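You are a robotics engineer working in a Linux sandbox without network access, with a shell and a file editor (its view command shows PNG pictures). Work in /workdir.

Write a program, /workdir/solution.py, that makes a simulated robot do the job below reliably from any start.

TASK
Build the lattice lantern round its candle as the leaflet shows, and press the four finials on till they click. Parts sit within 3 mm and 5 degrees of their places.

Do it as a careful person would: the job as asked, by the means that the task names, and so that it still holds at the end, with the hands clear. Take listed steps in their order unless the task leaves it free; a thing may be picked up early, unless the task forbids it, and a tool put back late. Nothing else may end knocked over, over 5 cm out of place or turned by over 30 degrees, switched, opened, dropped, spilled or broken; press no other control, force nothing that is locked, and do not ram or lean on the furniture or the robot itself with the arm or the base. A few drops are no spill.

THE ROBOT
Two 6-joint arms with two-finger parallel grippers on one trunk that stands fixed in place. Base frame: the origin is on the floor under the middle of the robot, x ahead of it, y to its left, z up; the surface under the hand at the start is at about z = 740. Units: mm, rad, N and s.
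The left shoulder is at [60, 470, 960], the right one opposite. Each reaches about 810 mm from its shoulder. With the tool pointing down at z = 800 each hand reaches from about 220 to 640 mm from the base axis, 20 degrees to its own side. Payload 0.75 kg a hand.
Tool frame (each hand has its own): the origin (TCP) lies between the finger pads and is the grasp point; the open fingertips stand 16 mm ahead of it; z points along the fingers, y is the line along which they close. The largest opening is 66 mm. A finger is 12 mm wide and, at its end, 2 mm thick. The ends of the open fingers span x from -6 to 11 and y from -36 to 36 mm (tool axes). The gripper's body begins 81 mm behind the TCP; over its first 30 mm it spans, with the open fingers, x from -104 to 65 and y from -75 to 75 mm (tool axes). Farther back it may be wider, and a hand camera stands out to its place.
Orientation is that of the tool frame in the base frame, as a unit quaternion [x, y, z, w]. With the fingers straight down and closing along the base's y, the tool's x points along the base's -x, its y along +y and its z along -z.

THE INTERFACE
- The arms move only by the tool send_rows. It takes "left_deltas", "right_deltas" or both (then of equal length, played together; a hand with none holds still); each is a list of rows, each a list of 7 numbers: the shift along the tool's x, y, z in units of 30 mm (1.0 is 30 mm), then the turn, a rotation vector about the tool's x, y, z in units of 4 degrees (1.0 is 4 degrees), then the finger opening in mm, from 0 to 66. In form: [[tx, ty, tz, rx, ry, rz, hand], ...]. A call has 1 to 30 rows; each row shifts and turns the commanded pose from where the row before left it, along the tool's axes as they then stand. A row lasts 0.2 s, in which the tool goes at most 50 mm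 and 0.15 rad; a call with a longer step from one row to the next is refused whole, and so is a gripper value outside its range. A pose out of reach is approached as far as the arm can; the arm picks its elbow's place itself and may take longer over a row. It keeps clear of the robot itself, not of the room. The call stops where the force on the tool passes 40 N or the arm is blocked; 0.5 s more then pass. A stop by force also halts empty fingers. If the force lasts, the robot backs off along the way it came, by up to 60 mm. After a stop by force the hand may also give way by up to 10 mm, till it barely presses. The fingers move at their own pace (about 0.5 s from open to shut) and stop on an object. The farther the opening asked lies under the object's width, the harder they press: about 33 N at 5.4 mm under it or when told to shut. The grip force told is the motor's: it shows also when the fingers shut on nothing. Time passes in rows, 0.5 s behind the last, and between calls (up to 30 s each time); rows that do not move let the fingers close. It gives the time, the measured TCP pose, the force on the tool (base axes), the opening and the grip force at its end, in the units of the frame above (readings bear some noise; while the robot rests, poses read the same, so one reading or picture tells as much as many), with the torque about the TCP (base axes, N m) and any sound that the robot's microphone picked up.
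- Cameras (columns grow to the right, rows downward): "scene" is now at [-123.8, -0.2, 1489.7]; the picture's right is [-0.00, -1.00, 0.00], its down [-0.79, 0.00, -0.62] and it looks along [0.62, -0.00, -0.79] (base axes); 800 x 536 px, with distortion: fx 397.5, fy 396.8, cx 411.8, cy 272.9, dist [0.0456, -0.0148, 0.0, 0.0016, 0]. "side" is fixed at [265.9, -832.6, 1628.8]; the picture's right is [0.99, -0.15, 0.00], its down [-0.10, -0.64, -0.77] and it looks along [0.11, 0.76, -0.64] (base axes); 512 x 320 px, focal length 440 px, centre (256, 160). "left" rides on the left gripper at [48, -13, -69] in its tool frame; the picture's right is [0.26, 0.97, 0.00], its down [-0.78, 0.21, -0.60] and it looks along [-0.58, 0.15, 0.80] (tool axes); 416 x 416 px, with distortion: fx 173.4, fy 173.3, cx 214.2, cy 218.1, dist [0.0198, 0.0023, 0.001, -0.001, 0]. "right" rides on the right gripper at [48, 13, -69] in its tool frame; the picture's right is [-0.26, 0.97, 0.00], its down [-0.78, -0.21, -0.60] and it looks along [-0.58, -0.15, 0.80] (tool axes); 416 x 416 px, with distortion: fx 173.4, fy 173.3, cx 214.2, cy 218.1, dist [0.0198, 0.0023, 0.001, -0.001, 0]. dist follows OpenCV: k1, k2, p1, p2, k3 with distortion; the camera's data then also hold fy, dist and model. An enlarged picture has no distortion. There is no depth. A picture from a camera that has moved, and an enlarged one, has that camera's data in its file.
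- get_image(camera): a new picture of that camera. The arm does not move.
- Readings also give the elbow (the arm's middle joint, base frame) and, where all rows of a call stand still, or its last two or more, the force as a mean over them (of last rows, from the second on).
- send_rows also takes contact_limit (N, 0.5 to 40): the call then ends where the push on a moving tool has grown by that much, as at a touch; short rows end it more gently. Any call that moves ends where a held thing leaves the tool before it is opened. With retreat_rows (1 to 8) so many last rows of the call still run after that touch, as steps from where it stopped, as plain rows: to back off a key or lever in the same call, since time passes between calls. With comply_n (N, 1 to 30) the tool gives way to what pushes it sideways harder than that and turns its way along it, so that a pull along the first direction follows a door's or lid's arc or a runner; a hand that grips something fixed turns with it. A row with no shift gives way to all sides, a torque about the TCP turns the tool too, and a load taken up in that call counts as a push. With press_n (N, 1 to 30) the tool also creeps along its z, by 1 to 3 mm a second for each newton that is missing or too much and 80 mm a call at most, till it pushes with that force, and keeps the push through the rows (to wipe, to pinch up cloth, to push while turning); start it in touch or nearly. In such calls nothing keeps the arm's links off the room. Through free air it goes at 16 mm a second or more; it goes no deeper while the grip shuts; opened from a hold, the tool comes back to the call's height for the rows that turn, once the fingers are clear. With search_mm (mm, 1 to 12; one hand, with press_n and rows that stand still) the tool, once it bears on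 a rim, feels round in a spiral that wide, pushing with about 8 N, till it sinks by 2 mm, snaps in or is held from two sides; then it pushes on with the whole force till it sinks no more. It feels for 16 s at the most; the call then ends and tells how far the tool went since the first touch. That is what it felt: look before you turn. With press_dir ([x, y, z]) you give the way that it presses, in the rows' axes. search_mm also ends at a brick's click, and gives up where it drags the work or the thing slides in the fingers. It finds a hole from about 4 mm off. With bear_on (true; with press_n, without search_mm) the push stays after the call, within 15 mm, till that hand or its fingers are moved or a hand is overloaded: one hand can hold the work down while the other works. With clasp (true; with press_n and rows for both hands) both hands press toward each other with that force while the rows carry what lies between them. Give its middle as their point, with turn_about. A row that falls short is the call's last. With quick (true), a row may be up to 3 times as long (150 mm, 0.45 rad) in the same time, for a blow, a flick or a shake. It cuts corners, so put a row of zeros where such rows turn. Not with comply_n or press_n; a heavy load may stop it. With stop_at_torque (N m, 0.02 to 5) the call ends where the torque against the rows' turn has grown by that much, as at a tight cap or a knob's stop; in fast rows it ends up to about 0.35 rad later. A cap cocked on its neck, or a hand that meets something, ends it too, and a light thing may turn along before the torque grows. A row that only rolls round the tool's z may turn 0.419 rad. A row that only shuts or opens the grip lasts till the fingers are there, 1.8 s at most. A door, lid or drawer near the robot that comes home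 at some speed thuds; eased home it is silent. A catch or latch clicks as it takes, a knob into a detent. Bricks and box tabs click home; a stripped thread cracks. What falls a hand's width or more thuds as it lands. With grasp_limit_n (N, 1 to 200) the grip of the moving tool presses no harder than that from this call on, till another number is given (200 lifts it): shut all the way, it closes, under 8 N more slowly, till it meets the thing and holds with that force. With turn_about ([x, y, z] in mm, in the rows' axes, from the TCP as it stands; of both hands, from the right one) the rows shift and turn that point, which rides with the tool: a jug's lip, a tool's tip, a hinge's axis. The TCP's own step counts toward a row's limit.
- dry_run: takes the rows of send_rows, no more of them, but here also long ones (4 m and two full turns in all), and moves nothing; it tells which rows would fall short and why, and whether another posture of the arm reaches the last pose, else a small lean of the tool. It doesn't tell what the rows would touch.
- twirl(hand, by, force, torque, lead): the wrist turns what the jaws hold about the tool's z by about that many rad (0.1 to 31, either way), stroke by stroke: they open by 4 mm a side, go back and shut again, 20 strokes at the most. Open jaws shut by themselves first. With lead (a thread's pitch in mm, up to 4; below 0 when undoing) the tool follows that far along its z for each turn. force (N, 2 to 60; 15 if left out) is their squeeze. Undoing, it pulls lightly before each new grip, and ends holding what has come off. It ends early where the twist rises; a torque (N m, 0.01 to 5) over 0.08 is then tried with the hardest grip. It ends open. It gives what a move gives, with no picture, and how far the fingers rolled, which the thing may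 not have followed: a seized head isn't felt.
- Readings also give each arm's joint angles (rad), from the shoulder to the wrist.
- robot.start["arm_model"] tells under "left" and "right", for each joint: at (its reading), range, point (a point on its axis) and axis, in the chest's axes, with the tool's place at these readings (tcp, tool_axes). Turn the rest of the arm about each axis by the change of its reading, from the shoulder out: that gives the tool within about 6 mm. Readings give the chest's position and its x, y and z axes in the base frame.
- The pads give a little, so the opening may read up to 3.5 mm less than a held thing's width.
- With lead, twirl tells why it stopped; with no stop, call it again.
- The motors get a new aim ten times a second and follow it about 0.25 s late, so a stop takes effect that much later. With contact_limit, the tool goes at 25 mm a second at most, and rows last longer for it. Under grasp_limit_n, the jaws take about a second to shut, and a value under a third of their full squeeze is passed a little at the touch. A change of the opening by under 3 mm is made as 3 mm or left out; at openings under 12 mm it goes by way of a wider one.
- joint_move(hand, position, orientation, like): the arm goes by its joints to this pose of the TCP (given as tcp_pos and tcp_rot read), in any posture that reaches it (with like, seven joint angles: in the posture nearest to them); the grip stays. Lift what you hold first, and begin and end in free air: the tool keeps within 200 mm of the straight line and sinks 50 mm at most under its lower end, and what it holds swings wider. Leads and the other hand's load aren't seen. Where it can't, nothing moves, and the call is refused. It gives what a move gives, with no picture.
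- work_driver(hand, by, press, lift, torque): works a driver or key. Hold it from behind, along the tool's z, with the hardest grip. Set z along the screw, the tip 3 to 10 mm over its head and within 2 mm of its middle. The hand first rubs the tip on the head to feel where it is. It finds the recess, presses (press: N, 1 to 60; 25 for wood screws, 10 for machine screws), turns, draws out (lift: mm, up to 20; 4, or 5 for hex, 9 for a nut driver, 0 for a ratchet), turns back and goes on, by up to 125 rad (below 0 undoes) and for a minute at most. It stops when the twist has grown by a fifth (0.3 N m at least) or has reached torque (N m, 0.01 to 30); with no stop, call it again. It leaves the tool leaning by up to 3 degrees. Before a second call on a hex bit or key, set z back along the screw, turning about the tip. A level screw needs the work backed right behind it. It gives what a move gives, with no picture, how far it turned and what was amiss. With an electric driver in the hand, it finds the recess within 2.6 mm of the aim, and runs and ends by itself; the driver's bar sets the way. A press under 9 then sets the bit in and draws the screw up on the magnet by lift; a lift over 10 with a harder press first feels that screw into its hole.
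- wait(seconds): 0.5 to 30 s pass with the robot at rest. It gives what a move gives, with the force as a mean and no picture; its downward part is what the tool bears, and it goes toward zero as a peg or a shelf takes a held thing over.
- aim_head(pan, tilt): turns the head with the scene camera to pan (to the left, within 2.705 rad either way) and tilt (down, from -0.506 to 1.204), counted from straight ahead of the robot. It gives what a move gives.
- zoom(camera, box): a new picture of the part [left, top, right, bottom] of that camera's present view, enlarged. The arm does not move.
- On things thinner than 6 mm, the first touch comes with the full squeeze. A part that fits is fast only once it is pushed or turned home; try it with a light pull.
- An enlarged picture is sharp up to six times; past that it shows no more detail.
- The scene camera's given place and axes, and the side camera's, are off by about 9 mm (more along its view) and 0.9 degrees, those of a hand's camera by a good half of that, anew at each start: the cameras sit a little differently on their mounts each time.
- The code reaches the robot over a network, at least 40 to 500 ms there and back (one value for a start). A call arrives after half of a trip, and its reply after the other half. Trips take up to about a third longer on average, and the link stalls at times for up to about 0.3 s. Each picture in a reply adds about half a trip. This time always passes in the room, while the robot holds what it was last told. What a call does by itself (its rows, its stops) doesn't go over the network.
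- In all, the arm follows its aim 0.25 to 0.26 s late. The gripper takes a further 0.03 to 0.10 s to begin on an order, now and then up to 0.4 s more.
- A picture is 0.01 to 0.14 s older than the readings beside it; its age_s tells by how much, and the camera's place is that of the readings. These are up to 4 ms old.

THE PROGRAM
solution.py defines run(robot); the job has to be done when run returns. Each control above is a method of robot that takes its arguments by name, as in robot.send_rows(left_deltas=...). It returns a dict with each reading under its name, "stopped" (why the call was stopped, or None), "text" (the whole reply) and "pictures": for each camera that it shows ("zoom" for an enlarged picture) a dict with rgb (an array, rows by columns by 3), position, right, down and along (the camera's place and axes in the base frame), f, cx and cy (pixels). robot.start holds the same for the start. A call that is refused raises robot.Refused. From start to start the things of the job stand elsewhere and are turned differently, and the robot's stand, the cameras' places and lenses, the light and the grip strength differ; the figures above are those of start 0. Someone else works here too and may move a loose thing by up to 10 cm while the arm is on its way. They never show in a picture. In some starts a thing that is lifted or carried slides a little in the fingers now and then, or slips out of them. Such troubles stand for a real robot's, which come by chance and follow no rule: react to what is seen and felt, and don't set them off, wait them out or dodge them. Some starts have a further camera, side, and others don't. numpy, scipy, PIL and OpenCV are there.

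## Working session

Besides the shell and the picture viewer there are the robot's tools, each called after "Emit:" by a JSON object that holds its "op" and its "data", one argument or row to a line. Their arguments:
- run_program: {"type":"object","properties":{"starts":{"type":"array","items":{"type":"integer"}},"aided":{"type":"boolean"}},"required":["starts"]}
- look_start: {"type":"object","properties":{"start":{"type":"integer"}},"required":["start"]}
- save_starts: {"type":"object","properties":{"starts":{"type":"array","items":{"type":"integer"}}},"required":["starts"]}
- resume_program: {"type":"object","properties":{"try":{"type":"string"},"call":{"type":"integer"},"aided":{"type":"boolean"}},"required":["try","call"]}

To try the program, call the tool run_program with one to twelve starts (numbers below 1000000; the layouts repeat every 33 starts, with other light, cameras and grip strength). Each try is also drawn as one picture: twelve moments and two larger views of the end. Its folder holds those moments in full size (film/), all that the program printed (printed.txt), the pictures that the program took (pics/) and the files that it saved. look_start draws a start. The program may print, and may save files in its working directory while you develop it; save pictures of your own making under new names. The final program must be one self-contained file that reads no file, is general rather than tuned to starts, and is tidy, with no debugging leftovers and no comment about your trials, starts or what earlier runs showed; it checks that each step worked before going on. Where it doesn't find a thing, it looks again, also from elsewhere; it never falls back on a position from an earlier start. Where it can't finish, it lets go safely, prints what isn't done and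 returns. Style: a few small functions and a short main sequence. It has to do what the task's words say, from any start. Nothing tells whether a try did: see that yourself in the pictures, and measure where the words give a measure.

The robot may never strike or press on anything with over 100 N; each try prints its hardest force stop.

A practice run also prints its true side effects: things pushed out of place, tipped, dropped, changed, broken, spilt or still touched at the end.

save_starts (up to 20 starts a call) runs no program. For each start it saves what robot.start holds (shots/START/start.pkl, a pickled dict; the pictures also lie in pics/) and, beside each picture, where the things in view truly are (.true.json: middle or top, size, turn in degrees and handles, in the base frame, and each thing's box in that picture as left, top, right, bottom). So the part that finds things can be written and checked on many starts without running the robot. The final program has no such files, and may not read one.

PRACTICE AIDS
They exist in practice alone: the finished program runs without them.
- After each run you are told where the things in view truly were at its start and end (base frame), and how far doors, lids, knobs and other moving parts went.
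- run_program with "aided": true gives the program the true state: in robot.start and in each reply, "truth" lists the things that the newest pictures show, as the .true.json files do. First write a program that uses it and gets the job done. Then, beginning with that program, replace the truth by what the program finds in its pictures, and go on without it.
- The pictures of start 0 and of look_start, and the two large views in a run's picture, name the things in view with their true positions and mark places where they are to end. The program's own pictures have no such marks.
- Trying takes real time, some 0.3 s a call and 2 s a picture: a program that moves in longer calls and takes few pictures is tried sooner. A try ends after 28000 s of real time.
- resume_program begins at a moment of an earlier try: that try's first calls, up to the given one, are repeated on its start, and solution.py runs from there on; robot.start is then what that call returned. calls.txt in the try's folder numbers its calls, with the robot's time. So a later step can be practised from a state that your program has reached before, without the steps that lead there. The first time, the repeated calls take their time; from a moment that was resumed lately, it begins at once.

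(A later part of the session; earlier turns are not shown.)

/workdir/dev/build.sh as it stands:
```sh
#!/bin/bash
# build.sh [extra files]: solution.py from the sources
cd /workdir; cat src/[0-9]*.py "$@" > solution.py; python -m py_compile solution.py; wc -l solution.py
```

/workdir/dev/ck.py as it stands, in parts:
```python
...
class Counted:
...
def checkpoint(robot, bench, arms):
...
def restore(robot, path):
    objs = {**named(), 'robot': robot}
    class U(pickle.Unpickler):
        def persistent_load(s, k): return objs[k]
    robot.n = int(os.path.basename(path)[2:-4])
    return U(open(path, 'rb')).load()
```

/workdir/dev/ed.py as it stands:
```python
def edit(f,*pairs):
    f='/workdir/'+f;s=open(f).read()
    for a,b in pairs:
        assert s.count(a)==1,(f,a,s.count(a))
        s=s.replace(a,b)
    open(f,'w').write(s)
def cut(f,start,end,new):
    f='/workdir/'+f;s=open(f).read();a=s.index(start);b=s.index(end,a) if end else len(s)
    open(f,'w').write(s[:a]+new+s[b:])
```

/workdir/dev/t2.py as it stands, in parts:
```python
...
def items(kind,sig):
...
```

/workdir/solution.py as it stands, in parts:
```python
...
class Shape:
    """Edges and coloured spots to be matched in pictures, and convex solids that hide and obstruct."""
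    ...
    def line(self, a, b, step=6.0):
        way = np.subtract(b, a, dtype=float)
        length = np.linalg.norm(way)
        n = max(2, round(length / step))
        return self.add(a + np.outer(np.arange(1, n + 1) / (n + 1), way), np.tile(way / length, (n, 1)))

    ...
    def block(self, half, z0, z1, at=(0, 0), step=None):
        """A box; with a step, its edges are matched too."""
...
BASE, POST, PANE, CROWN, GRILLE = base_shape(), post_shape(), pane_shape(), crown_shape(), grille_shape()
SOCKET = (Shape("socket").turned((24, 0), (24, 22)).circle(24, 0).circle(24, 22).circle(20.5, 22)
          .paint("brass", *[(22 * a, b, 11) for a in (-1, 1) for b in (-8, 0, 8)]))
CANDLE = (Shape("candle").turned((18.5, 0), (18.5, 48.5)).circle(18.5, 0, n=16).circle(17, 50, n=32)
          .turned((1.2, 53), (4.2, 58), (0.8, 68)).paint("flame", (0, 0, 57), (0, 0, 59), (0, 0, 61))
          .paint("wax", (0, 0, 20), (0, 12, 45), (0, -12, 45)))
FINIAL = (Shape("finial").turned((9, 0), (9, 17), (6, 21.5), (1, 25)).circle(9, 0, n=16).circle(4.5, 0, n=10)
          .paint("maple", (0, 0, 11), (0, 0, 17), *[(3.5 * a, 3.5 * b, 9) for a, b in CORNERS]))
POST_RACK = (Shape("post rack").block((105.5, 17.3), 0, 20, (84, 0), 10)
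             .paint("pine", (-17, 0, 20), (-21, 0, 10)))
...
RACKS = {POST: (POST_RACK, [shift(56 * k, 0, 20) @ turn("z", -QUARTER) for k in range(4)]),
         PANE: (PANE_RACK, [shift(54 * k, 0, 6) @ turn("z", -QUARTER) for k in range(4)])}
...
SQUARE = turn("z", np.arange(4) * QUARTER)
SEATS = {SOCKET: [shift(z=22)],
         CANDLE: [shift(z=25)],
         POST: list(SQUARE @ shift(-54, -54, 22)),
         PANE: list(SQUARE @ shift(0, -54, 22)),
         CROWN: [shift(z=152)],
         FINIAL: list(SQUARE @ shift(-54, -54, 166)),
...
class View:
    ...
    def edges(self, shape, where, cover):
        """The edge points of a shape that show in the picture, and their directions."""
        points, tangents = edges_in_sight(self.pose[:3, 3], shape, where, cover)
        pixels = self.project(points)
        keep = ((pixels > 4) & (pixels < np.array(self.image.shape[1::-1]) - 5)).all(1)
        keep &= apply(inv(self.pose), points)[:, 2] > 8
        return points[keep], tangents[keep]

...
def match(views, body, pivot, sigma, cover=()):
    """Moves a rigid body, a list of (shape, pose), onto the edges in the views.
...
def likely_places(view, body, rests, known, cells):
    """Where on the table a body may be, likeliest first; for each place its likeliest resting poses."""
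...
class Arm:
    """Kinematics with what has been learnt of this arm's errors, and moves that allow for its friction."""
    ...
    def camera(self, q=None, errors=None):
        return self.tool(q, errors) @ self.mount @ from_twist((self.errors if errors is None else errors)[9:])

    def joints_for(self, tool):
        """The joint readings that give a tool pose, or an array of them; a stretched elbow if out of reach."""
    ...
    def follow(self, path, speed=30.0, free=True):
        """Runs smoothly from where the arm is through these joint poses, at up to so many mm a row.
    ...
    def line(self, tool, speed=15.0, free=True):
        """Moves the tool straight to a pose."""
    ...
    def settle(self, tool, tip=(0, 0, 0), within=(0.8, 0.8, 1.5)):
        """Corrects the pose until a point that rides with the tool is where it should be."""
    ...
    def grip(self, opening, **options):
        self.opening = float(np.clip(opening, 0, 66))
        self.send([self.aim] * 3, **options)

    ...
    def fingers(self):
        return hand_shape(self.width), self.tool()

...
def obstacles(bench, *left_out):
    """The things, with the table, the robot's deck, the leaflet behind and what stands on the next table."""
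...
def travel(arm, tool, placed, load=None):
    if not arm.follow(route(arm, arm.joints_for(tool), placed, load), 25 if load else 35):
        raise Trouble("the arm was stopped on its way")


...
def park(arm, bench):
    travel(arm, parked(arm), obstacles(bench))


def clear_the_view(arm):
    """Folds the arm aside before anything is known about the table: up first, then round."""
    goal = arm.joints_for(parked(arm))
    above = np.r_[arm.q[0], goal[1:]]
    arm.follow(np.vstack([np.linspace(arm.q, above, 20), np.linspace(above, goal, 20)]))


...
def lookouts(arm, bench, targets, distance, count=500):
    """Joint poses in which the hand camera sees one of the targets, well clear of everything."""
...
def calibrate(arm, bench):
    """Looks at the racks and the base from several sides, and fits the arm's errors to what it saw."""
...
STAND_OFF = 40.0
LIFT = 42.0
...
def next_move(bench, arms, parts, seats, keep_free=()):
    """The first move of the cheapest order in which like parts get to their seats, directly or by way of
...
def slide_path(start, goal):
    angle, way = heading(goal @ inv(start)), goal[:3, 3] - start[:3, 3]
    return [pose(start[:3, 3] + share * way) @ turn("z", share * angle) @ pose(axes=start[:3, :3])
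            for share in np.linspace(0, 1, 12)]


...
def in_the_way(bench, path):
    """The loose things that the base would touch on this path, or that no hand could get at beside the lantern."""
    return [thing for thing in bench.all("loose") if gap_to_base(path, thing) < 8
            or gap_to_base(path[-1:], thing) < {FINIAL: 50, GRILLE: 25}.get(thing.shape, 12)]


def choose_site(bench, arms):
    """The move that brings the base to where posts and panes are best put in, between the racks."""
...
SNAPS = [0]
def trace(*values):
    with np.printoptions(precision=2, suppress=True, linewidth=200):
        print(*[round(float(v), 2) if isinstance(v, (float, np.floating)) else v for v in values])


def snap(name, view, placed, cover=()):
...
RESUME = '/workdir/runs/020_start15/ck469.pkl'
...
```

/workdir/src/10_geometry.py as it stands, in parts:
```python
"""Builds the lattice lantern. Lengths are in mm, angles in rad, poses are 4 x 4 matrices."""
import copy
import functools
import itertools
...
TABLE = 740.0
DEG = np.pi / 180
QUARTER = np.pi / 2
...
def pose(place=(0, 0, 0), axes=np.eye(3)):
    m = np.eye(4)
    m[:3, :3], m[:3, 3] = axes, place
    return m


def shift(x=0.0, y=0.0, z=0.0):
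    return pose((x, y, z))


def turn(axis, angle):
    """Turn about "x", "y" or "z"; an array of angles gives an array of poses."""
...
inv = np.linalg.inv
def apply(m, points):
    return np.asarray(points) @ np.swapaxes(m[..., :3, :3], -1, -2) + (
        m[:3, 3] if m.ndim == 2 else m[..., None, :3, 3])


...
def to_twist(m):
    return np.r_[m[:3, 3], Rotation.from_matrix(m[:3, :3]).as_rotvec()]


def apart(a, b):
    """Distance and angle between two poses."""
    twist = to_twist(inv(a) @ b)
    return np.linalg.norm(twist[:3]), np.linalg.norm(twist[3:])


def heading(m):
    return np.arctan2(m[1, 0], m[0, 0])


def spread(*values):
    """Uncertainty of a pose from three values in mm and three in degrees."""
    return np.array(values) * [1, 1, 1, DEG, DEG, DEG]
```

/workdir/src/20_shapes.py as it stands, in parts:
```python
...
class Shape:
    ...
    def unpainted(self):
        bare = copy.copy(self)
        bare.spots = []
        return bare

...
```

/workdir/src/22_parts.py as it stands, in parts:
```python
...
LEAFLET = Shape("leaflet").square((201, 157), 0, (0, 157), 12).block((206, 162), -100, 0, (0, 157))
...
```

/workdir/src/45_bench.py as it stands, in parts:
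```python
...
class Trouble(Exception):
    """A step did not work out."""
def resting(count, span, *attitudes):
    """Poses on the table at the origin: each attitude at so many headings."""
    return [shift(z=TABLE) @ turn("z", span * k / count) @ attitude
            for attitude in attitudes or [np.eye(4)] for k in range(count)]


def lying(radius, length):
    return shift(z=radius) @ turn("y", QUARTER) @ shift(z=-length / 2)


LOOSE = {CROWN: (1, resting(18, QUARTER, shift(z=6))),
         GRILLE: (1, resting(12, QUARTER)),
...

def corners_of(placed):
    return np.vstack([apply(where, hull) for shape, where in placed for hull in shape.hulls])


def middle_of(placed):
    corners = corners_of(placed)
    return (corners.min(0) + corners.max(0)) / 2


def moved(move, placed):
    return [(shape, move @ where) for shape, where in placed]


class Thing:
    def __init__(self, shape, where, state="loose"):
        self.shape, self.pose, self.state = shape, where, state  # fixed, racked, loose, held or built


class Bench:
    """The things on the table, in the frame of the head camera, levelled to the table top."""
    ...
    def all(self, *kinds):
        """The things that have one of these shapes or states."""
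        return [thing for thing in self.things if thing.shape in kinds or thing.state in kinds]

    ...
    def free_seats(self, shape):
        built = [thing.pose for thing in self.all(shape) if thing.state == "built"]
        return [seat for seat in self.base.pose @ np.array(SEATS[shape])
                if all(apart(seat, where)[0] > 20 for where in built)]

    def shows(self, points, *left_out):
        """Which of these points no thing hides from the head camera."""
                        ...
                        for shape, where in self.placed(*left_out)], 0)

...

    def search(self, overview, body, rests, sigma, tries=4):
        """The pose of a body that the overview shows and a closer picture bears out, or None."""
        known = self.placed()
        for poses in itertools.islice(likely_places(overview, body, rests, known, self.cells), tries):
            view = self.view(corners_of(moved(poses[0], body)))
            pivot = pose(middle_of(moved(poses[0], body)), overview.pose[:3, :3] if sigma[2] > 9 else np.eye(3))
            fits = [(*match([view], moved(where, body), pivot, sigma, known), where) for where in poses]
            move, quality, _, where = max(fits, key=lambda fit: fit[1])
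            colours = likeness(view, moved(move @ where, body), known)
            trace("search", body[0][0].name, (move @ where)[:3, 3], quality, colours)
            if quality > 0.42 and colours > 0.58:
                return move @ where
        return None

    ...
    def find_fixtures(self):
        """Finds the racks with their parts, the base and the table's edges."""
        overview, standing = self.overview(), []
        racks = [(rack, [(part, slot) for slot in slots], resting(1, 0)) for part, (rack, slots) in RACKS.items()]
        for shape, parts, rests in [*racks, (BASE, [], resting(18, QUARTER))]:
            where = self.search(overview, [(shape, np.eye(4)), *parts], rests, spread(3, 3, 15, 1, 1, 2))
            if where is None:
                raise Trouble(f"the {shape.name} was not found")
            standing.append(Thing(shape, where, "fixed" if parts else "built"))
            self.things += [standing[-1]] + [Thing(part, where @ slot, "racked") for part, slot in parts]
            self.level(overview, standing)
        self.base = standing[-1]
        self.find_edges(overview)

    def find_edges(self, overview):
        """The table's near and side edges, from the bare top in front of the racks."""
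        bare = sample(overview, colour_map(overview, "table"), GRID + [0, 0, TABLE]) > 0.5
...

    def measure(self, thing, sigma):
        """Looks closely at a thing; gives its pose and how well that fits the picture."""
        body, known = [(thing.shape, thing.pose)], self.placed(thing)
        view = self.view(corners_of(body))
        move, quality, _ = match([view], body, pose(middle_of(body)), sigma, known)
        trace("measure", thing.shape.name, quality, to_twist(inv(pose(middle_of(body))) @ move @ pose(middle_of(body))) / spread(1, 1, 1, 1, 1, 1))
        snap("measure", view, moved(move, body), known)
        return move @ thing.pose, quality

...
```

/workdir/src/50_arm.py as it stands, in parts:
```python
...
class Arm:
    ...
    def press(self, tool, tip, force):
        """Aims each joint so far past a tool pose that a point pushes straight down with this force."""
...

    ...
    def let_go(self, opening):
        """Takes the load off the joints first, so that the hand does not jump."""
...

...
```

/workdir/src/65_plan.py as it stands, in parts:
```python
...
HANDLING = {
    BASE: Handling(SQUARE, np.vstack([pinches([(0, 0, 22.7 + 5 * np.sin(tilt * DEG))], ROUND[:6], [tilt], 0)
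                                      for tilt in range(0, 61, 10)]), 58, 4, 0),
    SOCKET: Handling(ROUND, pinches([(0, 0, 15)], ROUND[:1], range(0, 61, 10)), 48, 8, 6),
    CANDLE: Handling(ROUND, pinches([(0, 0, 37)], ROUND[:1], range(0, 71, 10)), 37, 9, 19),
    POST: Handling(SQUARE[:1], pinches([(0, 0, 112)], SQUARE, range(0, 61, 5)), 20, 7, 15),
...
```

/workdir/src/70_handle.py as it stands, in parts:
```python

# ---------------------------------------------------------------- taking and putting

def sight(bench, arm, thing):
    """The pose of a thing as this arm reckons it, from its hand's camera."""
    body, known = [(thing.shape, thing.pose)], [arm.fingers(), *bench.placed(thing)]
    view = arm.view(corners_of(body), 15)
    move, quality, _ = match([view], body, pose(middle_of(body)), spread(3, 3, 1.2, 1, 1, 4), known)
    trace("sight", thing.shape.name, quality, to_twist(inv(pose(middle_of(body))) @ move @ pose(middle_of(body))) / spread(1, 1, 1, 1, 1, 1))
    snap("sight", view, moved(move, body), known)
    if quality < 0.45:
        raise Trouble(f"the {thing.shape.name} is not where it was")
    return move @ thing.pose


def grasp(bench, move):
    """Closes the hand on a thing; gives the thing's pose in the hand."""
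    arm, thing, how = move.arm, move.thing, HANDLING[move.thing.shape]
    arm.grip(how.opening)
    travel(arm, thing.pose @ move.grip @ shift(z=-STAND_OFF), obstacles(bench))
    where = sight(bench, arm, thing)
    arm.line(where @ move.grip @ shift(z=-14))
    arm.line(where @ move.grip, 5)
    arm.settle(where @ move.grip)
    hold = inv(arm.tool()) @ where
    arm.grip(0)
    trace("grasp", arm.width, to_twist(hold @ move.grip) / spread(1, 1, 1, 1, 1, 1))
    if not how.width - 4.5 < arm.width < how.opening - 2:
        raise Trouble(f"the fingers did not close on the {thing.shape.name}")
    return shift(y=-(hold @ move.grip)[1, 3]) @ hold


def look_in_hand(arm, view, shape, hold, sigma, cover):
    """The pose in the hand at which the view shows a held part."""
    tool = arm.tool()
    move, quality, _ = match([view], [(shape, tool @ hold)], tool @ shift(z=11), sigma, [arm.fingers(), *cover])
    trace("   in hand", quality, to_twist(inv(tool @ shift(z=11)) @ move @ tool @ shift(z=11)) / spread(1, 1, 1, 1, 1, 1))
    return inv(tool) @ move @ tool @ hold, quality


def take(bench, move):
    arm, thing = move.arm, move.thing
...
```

```bash
cd /workdir/dev; python - <<'E'
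from ed import *
cut('src/45_bench.py','LOOSE = {','def corners_of','''UPRIGHT = resting(1, 0)
FALLEN_POST = [lying(10, 130) @ roll for roll in SQUARE]
# How the parts may lie on the table: as they are laid out, and after a fall.
RESTS = {CROWN: [resting(18, QUARTER, shift(z=6))],
         GRILLE: [resting(12, QUARTER)],
         SOCKET: [UPRIGHT],
         CANDLE: [UPRIGHT, resting(24, 4 * QUARTER, lying(18.5, 50))],
         FINIAL: [resting(24, 4 * QUARTER, lying(9, 25)), UPRIGHT],
         POST: [resting(48, 4 * QUARTER, *FALLEN_POST)],
         PANE: [resting(48, 4 * QUARTER, lying(2.5, 129) @ SQUARE[1])]}
PUT_DOWN = {GRILLE: UPRIGHT, SOCKET: UPRIGHT, CANDLE: UPRIGHT, CROWN: resting(3, QUARTER),
            FINIAL: UPRIGHT + resting(8, 4 * QUARTER, lying(9, 25))}
ON_TABLE, PROPPED = spread(3, 3, 1, 0.6, 0.6, 5), spread(3, 3, 4, 3, 3, 3)  # the crown lies on laths
FOUND = 0.42  # the share of a thing's edges that has to show


''')
edit('src/45_bench.py',
('''        self.shape, self.pose, self.state = shape, where, state  # fixed, racked, loose, held or built
''','''        self.shape, self.pose, self.state = shape, where, state  # fixed, racked, loose, held, put or built
        self.clicked = False
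'''),
('''    def search(self, overview, body, rests, sigma, tries=4):
        """The pose of a body that the overview shows and a closer picture bears out, or None."""
        known = self.placed()
        for poses in itertools.islice(likely_places(overview, body, rests, known, self.cells), tries):
            view = self.view(corners_of(moved(poses[0], body)))
''','''    def search(self, eye, overview, body, rests, sigma, known):
        """The pose of a body that an overview shows and a closer picture by the same eye bears out, or None."""
        for poses in itertools.islice(likely_places(overview, body, rests, known, self.cells), 4):
            view = eye.view(corners_of(moved(poses[0], body)))
'''),
('if quality > 0.42 and colours > 0.58:','if quality > FOUND and colours > 0.58:'),
('''slot in slots], resting(1, 0)) for part''','''slot in slots], UPRIGHT) for part'''),
('''            where = self.search(overview, [(shape, np.eye(4)), *parts], rests, spread(3, 3, 15, 1, 1, 2))
''','''            where = self.search(self, overview, [(shape, np.eye(4)), *parts], rests, spread(3, 3, 15, 1, 1, 2),
                                self.placed())
'''),
('''        self.find_edges(overview)

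''','''        self.find_edges(overview)
        self.find_leaflet()

'''),
('"""Finds the racks with their parts, the base and the table\'s edges."""','"""Finds the racks with their parts, the base, the table\'s edges and the leaflet."""'))
cut('src/45_bench.py','    def measure(',None,'''    def find_leaflet(self):
        behind = self.cells[self.cells[:, 0] > self.high[0] - 80]
        view = self.view(np.vstack([behind + [0, 0, TABLE], behind + [80, 0, TABLE + 310]]))
        rests = [shift(z=TABLE) @ turn("z", angle * DEG - QUARTER) @ turn("x", 75 * DEG) for angle in range(-12, 13, 3)]
        for poses in likely_places(view, [(LEAFLET, np.eye(4))], rests, self.placed(), behind):
            self.leaflet = poses[0]
            trace("leaflet", self.leaflet[:2, 3] - self.all(POST_RACK)[0].pose[:2, 3], heading(self.leaflet) / DEG + 90)
            return
        raise Trouble("the leaflet was not found")

    def refit(self, things, sigma, view=None):
        """The move that lays these things onto a picture, by default a close one; None if they are not there."""
        body, known = [(thing.shape, thing.pose) for thing in things], self.placed(*things)
        close = view is None
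        view = view or self.view(corners_of(body))
        move, quality, _ = match([view], body, pose(middle_of(body)), sigma, known)
        if close or quality < 0.5: trace("refit", close, things[0].shape.name, quality, to_twist(inv(pose(middle_of(body))) @ move @ pose(middle_of(body))) / spread(1, 1, 1, 1, 1, 1))
        if close: snap("refit", view, moved(move, body), known)
        return move if quality > FOUND else None

    def follow_lantern(self, overview):
        """Measures where the lantern stands, and searches for it if it has been moved."""
        built, sigma = self.all("built", "put"), spread(3, 3, 0.3, 0.1, 0.1, 3)
        move = self.refit(self.all("built"), sigma)
        if move is None:
            body = [(thing.shape.unpainted(), inv(self.base.pose) @ thing.pose) for thing in self.all("built")]
            rests = resting(20, QUARTER, turn("z", heading(self.base.pose) - QUARTER / 2))
            where = self.search(self, overview, body, rests, sigma, self.placed("built", "put", "loose"))
            if where is None:
                raise Trouble("the lantern was not found")
            move = where @ inv(self.base.pose)
        for thing in built:
            if thing.state == "built" or apart(thing.pose, self.base.pose)[0] < 200 and self.seat_of(thing) is not None:
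                thing.pose = move @ thing.pose

    def seat_of(self, thing):
        """The free seat at which a part sits, or None."""
        for seat in self.free_seats(thing.shape):
            tilt = np.arccos(min(thing.pose[2, 2], 1))
            if apart(seat, thing.pose)[0] < 2.6 and tilt < 4 * DEG:
                return seat
        return None

    def survey(self):
        """Checks where everything is, and searches for what is gone or has not been seen yet."""
        overview = self.overview()
        self.follow_lantern(overview)
        for thing in self.all("put", "loose", "racked"):
            if self.shows(apply(thing.pose, thing.shape.points), thing).mean() > 0.3 or thing.state == "put":
                self.check(thing, overview)
        self.search_missing(self, overview)

    def check(self, thing, overview):
        """Follows a thing that has shifted, counts one as built that sits right, and forgets one that is gone."""
        if thing.state != "put":
            move = self.refit([thing], ON_TABLE, overview)
            if move is not None and apart(thing.pose, move @ thing.pose)[0] < 3:
                return
        seated = self.seat_of(thing) is not None
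        move = self.refit([thing], spread(0.7, 0.7, 3, 1.5, 1.5, 1.5) if seated else PROPPED if thing.shape is CROWN else ON_TABLE)
        if move is None:
            self.things.remove(thing)
            return
        before, thing.pose, thing.state = thing.pose, move @ thing.pose, "loose"
        if seated and self.seat_of(thing) is not None and (thing.clicked or thing.shape is not FINIAL):
            thing.pose, thing.state = before, "built"

    def search_missing(self, eye, overview, cover=()):
        for shape, choices in RESTS.items():
            for rests in choices:
                while len(self.all(shape)) < len(SEATS[shape]):
                    where = self.search(eye, overview, [(shape, np.eye(4))], rests,
                                        PROPPED if shape is CROWN else ON_TABLE, [*self.placed(), *cover])
                    if where is None:
                        break
                    self.things.append(Thing(shape, where))
''')
open('/workdir/src/70_handle.py','w').write('''

# ---------------------------------------------------------------- taking and putting

def sight(bench, arm, thing):
    """The pose of a thing as this arm reckons it, from its hand's camera."""
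    body, known = [(thing.shape, thing.pose)], [arm.fingers(), *bench.placed(thing)]
    view = arm.view(corners_of(body), 15)
    move, quality, _ = match([view], body, pose(middle_of(body)), PROPPED if thing.shape is CROWN else ON_TABLE, known)
    trace("sight", thing.shape.name, quality, to_twist(inv(pose(middle_of(body))) @ move @ pose(middle_of(body))) / spread(1, 1, 1, 1, 1, 1))
    snap("sight", view, moved(move, body), known)
    if quality < 0.38:
        raise Trouble(f"the {thing.shape.name} is not where it was")
    return move @ thing.pose


def holds(move):
    return move.arm.opening == 0 and max(move.how.width - 4.5, 2) < move.arm.width < move.how.opening - 2


def grasp(bench, move):
    """Closes the hand on a thing; gives the thing's pose in the hand."""
    arm, thing = move.arm, move.thing
    arm.grip(move.how.opening)
    travel(arm, thing.pose @ move.grip @ shift(z=-STAND_OFF), obstacles(bench))
    where = sight(bench, arm, thing)
    arm.line(where @ move.grip @ shift(z=-14))
    arm.line(where @ move.grip, 5)
    arm.settle(where @ move.grip)
    hold = inv(arm.tool()) @ where
    arm.grip(0)
    trace("grasp", arm.width, to_twist(hold @ move.grip) / spread(1, 1, 1, 1, 1, 1))
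    if not holds(move):
        raise Trouble(f"the fingers did not close on the {thing.shape.name}")
    return shift(y=-(hold @ move.grip)[1, 3]) @ hold


def refine(view, body, pivot, sigma, wider, cover):
    """The move that lays a body onto the view: a small one, unless a larger one fits clearly better."""
    near, far = (match([view], body, pivot, doubt, cover) for doubt in (sigma, wider))
    move, quality, _ = far if far[1] > near[1] + 0.04 else near
    trace("   refine", body[0][0].name, near[1], far[1], to_twist(inv(pivot) @ move @ pivot) / spread(1, 1, 1, 1, 1, 1))
    if quality < 0.3:
        raise Trouble(f"the hand's camera has lost the {body[0][0].name}")
    return move


class Load:
    """A part in a hand: its pose there, and the offset from the bench's frame to that arm's reckoning."""

    def __init__(self, bench, move):
        self.bench, self.arm, self.shape, self.goal = bench, move.arm, move.thing.shape, move.goal
        self.hold, self.offset = grasp(bench, move), np.eye(4)
        self.foot = (0, 0, -15 if self.shape is POST else 0)

    def placed(self):
        return [(self.shape, self.arm.tool() @ self.hold)]

    def over(self, height, aside=(0, 0)):
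        """The tool pose that puts the part so far over its goal."""
        return shift(*aside, height) @ self.offset @ self.goal @ inv(self.hold)

    def miss(self):
        now, goal = self.arm.tool() @ self.hold, self.offset @ self.goal
        return np.r_[apply(now, self.foot) - apply(goal, self.foot), to_twist(now @ inv(goal))[3:]]

    def look(self, seat=None):
        """Measures how the part lies in the hand and, against the thing that it goes into, the offset."""
        arm, tool = self.arm, self.arm.tool()
        view = arm.view(corners_of(self.placed() + [(self.shape, self.offset @ self.goal)] * bool(seat)), 40 if seat else 15)
        if seat:
            others = moved(self.offset, self.bench.placed(*seat))
            self.offset = refine(view, moved(self.offset, [(thing.shape, thing.pose) for thing in seat]),
                                 self.offset @ self.goal, spread(1.5, 1.5, 1, 0.4, 0.4, 0.6), spread(5, 5, 1.5, 0.4, 0.4, 2),
                                 [arm.fingers(), *self.placed(), *others]) @ self.offset
        move = refine(view, self.placed(), tool @ shift(z=11), spread(0.7, 0.5, 0.7, 0.7, 2, 0.7), spread(4, 1, 4, 2, 8, 2),
                      [arm.fingers(), *moved(self.offset, self.bench.placed())])
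        self.hold = inv(tool) @ move @ tool @ self.hold
        snap("look", view, self.placed() + moved(self.offset, [(thing.shape, thing.pose) for thing in seat or ()]), [arm.fingers()])

    def slip_in(self, depth, aside):
        """Lowers the part from over its goal; tells whether it went in."""
        start = self.over(depth + 3.5, aside)
        self.arm.line(start, 3)
        self.arm.settle(start, apply(self.hold, self.foot), (0.6, 0.6, 2))
        trace("over", self.miss() / spread(1, 1, 1, 1, 1, 1))
        for height in sorted({max(depth - way, 0) for way in (6, 20, 75, 130)}, reverse=True):
            self.arm.line(self.over(height, aside), 2 if height > depth - 25 else 6, free=False)
            trace("down", height, self.miss() / spread(1, 1, 1, 1, 1, 1), self.arm.reply[self.arm.side + "_force"])
            if self.miss()[2] > height + (3.8 if height >= depth - 6 else 6):
                return False
        return True

    def press_home(self, seat):
        """Presses the part down, a finial until it clicks; tells whether it is seated."""
        self.arm.clicked = False
        for force in (8, 13, 18, 23, 28, 32) if self.shape is FINIAL else (4,):
            self.arm.press(self.over(0), apply(self.hold, self.foot), force)
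            trace("pressed", force, self.miss() / spread(1, 1, 1, 1, 1, 1), self.arm.reply[self.arm.side + "_force"])
            if self.arm.clicked:
                return True
        self.look(seat)
        trace("seen", self.miss() / spread(1, 1, 1, 1, 1, 1))
        return self.shape is not FINIAL and self.miss()[2] < 2 and np.hypot(*self.miss()[3:5]) < 3 * DEG

    def insert(self, seat, depth):
        """Tries until the part has gone into its place, with a new look and a slightly other aim each time."""
        travel(self.arm, self.over(depth + 14), obstacles(self.bench), (self.shape, self.hold))
        for attempt in range(16):
            self.look(seat)
            aside = 0.25 * np.sqrt(max(attempt - 2, 0)) * np.array([np.cos(2.4 * attempt), np.sin(2.4 * attempt)])
            if self.slip_in(depth, aside) and self.press_home(seat):
                return
            self.arm.line(self.over(depth + 9), 5, free=False)
        raise Trouble(f"the {self.shape.name} does not go in")

    def set_down(self):
        """Puts the part at a goal that is not in the lantern."""
        if self.shape in RACKS and self.goal[2, 2] > 0.9:
            return self.insert(self.bench.all(RACKS[self.shape][0]), 15 if self.shape is POST else 30)
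        travel(self.arm, self.over(20), obstacles(self.bench), (self.shape, self.hold))
        self.look()
        self.arm.line(self.over(4), 4)
        self.arm.line(self.over(-0.5), 2, free=False)


def carry(bench, move):
    """Takes a part to its goal; if that fails while the hand still holds it, back to where it was."""
    thing, origin, load = move.thing, move.thing.pose, Load(bench, move)
    in_lantern = bench.seat_of(Thing(thing.shape, move.goal)) is not None
    thing.state, move.arm.clicked = "held", False
    try:
        deep = origin[2, 3] > TABLE + 15 and apart(origin, bench.base.pose)[0] < 80
        move.arm.line(shift(z=max(LIFT, deep * (move.how.depth + 12))) @ move.arm.tool(), 6, free=False)
        load.look()
        if in_lantern:
            load.insert(bench.all("built"), move.how.depth)
        else:
            load.set_down()
    except Trouble as trouble:
        trace("TROUBLE", trouble, move.arm.width)
        load.goal, load.offset = origin, np.eye(4)
        if holds(move):
            load.set_down()
        raise
    finally:
        thing.pose, thing.state, thing.clicked = load.goal, "put", move.arm.clicked


def slide_base(bench, move):
    arm = move.arm
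    hold = grasp(bench, move)
    path = np.array(slide_path(arm.tool() @ hold, move.goal))
    arm.follow(arm.joints_for(shift(z=3) @ path @ inv(hold)), 10, free=False)
    arm.line(shift(z=-0.5) @ move.goal @ inv(hold), 3, free=False)
    bench.base.pose = move.goal


def perform(bench, move):
    """Makes a move and takes the hand away. Whether it worked, the next survey shows."""
    arm = move.arm
    try:
        (slide_base if move.thing is bench.base else carry)(bench, move)
    except Trouble as trouble:
        print(f"Moving the {move.thing.shape.name}: {trouble}.")
    arm.let_go(move.how.opening)
    with contextlib.suppress(Trouble):
        arm.line(arm.tool() @ shift(z=-STAND_OFF), 10, free=False)
    park(arm, bench)
''')
edit('src/10_geometry.py',('import copy\n','import contextlib\nimport copy\n'))
open('/workdir/src/90_main.py','w').write('''

# ---------------------------------------------------------------- the job

def look_around(bench, arms, shape):
    """Searches with the hands' cameras for a part that the head's does not show."""
    for x, y in itertools.product((0.8, 0.25), (0.15, 0.5, 0.85)):
        arm, spot = arms[y < 0.6], np.r_[bench.low + (x, y) * (bench.high - bench.low), TABLE]
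        options = lookouts(arm, bench, [spot], 220)
        if len(options):
            travel(arm, arm.tool(options[arm.camera(options)[:, 2, 2].argmin()]), obstacles(bench))
            bench.search_missing(arm, arm.view(), [arm.fingers()])
            park(arm, bench)
        if any(thing.state != "built" for thing in bench.all(shape)):
            return
    raise Trouble(f"a {shape.name} was not found")


def bring_base_near(bench, arms):
    """Clears the way and slides the base to where the hands reach all round it."""
    for _ in range(12):
        move = choose_site(bench, arms)
        path = slide_path(bench.base.pose, move.goal)
        blocking = in_the_way(bench, path)
        if blocking:
            keep_free = [(BASE, where) for where in path] + [(Shape().block(110, 0, 22), move.goal)]
            perform(bench, next_move(bench, arms, blocking[:1], [move.goal @ SEATS[blocking[0].shape][0]], keep_free))
        else:
            perform(bench, move)
        bench.survey()
        distance, angle = apart(bench.base.pose, move.goal)
        if distance < 12 and angle < 8 * DEG:
            return
    raise Trouble("the base could not be brought near")


def assemble(bench, arms, shape):
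    """Fills all seats of one kind of part."""
    for _ in range(6 + 3 * len(SEATS[shape])):
        if not bench.free_seats(shape):
            return
        checkpoint(bench.robot, bench, arms)
        if all(thing.state == "built" for thing in bench.all(shape)):
            look_around(bench, arms, shape)
        parts = [thing for thing in bench.all(shape) if thing.state != "built"]
        perform(bench, next_move(bench, arms, parts, bench.free_seats(shape)))
        bench.survey()
    raise Trouble(f"a {shape.name} could not be put in its place")


def run(robot):
    robot = Counted(robot); SNAPS[0] = 0  # trace
    arms, left_to_do = [Arm(robot, side) for side in ("left", "right")], list(SEATS)
    try:
        if RESUME:  # trace
            bench, arms = restore(robot, RESUME)  # trace
            for shape in SEATS: assemble(bench, arms, shape)  # trace
            return print("DONE")  # trace
        for arm in arms:
            clear_the_view(arm)
        bench = Bench(robot)
        bench.find_fixtures()
        bench.survey()
        for arm in arms:
            arm.errors[6:9] = arms[0].errors[6:9]
            calibrate(arm, bench)
            park(arm, bench)
        bench.survey()
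        bring_base_near(bench, arms)
        while left_to_do:
            assemble(bench, arms, left_to_do[0])
            del left_to_do[0]
        print("The lantern is built.")
    except Trouble as trouble:
        print(f"Stopped: {trouble}. Not done: {', '.join(shape.name for shape in left_to_do)}.")
''')
E
echo "RESUME = None" > resume.py; cd ..; dev/build.sh dev/ck.py dev/resume.py; python -m pyflakes solution.py 2>/dev/null | head
```

```text
1516 solution.py
```

```bash
cd /workdir/dev; python - <<'E'
from ed import *
edit('src/45_bench.py',
('''        built, sigma = self.all("built", "put"), spread(3, 3, 0.3, 0.1, 0.1, 3)
        move = self.refit(self.all("built"), sigma)
''','''        built, sigma = self.all("built"), spread(3, 3, 0.3, 0.1, 0.1, 3)
        move = self.refit(built, sigma)
'''),
('for thing in self.all("built")]\n','for thing in built]\n'),
('''        for thing in built:
            if thing.state == "built" or apart(thing.pose, self.base.pose)[0] < 200 and self.seat_of(thing) is not None:
                thing.pose = move @ thing.pose
''','''        for thing in built + [thing for thing in self.all("put") if self.seats(thing)]:
            thing.pose = move @ thing.pose
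'''))
cut('src/45_bench.py','    def seat_of(','    def survey','''    def seats(self, thing):
        """Whether a part sits upright at one of the free seats."""
        return thing.pose[2, 2] > np.cos(4 * DEG) and any(
            apart(seat, thing.pose)[0] < 2.6 for seat in self.free_seats(thing.shape))

''')
edit('src/45_bench.py',('seated = self.seat_of(thing) is not None','seated = self.seats(thing)'),('if seated and self.seat_of(thing) is not None and','if seated and self.seats(thing) and'))
edit('src/70_handle.py',('''        self.arm.clicked = False
        for force''','''        for force'''))
cut('src/70_handle.py','    def set_down(','def slide_base','''    def bed(self):
        """The things that the part goes into at its goal, and how deep."""
        x, y, z = apply(inv(self.bench.base.pose), self.goal[:3, 3])
        if max(abs(x), abs(y)) < 75 and z > 15:
            return self.bench.all("built"), HANDLING[self.shape].depth
        if self.shape in RACKS and self.goal[2, 2] > 0.9:
            return self.bench.all(RACKS[self.shape][0]), 15 if self.shape is POST else 30
        return [], 0

    def put(self, goal):
        self.goal, self.offset = goal, np.eye(4)
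        seat, depth = self.bed()
        travel(self.arm, self.over(depth + 14), obstacles(self.bench), (self.shape, self.hold))
        if seat:
            self.insert(seat, depth)
        else:
            self.look()
            self.arm.line(self.over(4), 4)
            self.arm.line(self.over(-0.5), 2, free=False)

    def put_back(self, origin):
        """Returns the part to where it was, or at least lowers it until it rests on something."""
        try:
            self.put(origin)
        except Trouble:
            height = np.inf
            while self.arm.tool()[2, 3] < height - 3:
                height = self.arm.tool()[2, 3]
                self.arm.line(shift(z=-8) @ self.arm.tool(), 3, free=False)


def carry(bench, move):
    """Takes a part to its goal."""
    arm, thing, origin, load = move.arm, move.thing, move.thing.pose, Load(bench, move)
    thing.state, arm.clicked = "held", False
    try:
        arm.line(shift(z=max(LIFT, load.bed()[1] + 12)) @ arm.tool(), 6, free=False)
        load.look()
        load.put(move.goal)
    except Trouble as trouble:
        trace("TROUBLE", trouble, move.arm.width)
        if holds(move):
            load.put_back(origin)
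        else:
            load.goal = min(origin, move.goal, key=lambda place: apart(place, arm.tool() @ load.hold)[0])
        raise
    finally:
        thing.pose, thing.state, thing.clicked = load.goal, "put", arm.clicked


''')
edit('src/70_handle.py',('move.thing.shape, move.goal\n','move.thing.shape, move.thing.pose\n'),
('''        travel(self.arm, self.over(depth + 14), obstacles(self.bench), (self.shape, self.hold))
        for attempt''','''        for attempt'''))
E
cd ..; dev/build.sh dev/ck.py dev/resume.py
```

```text
1527 solution.py
```

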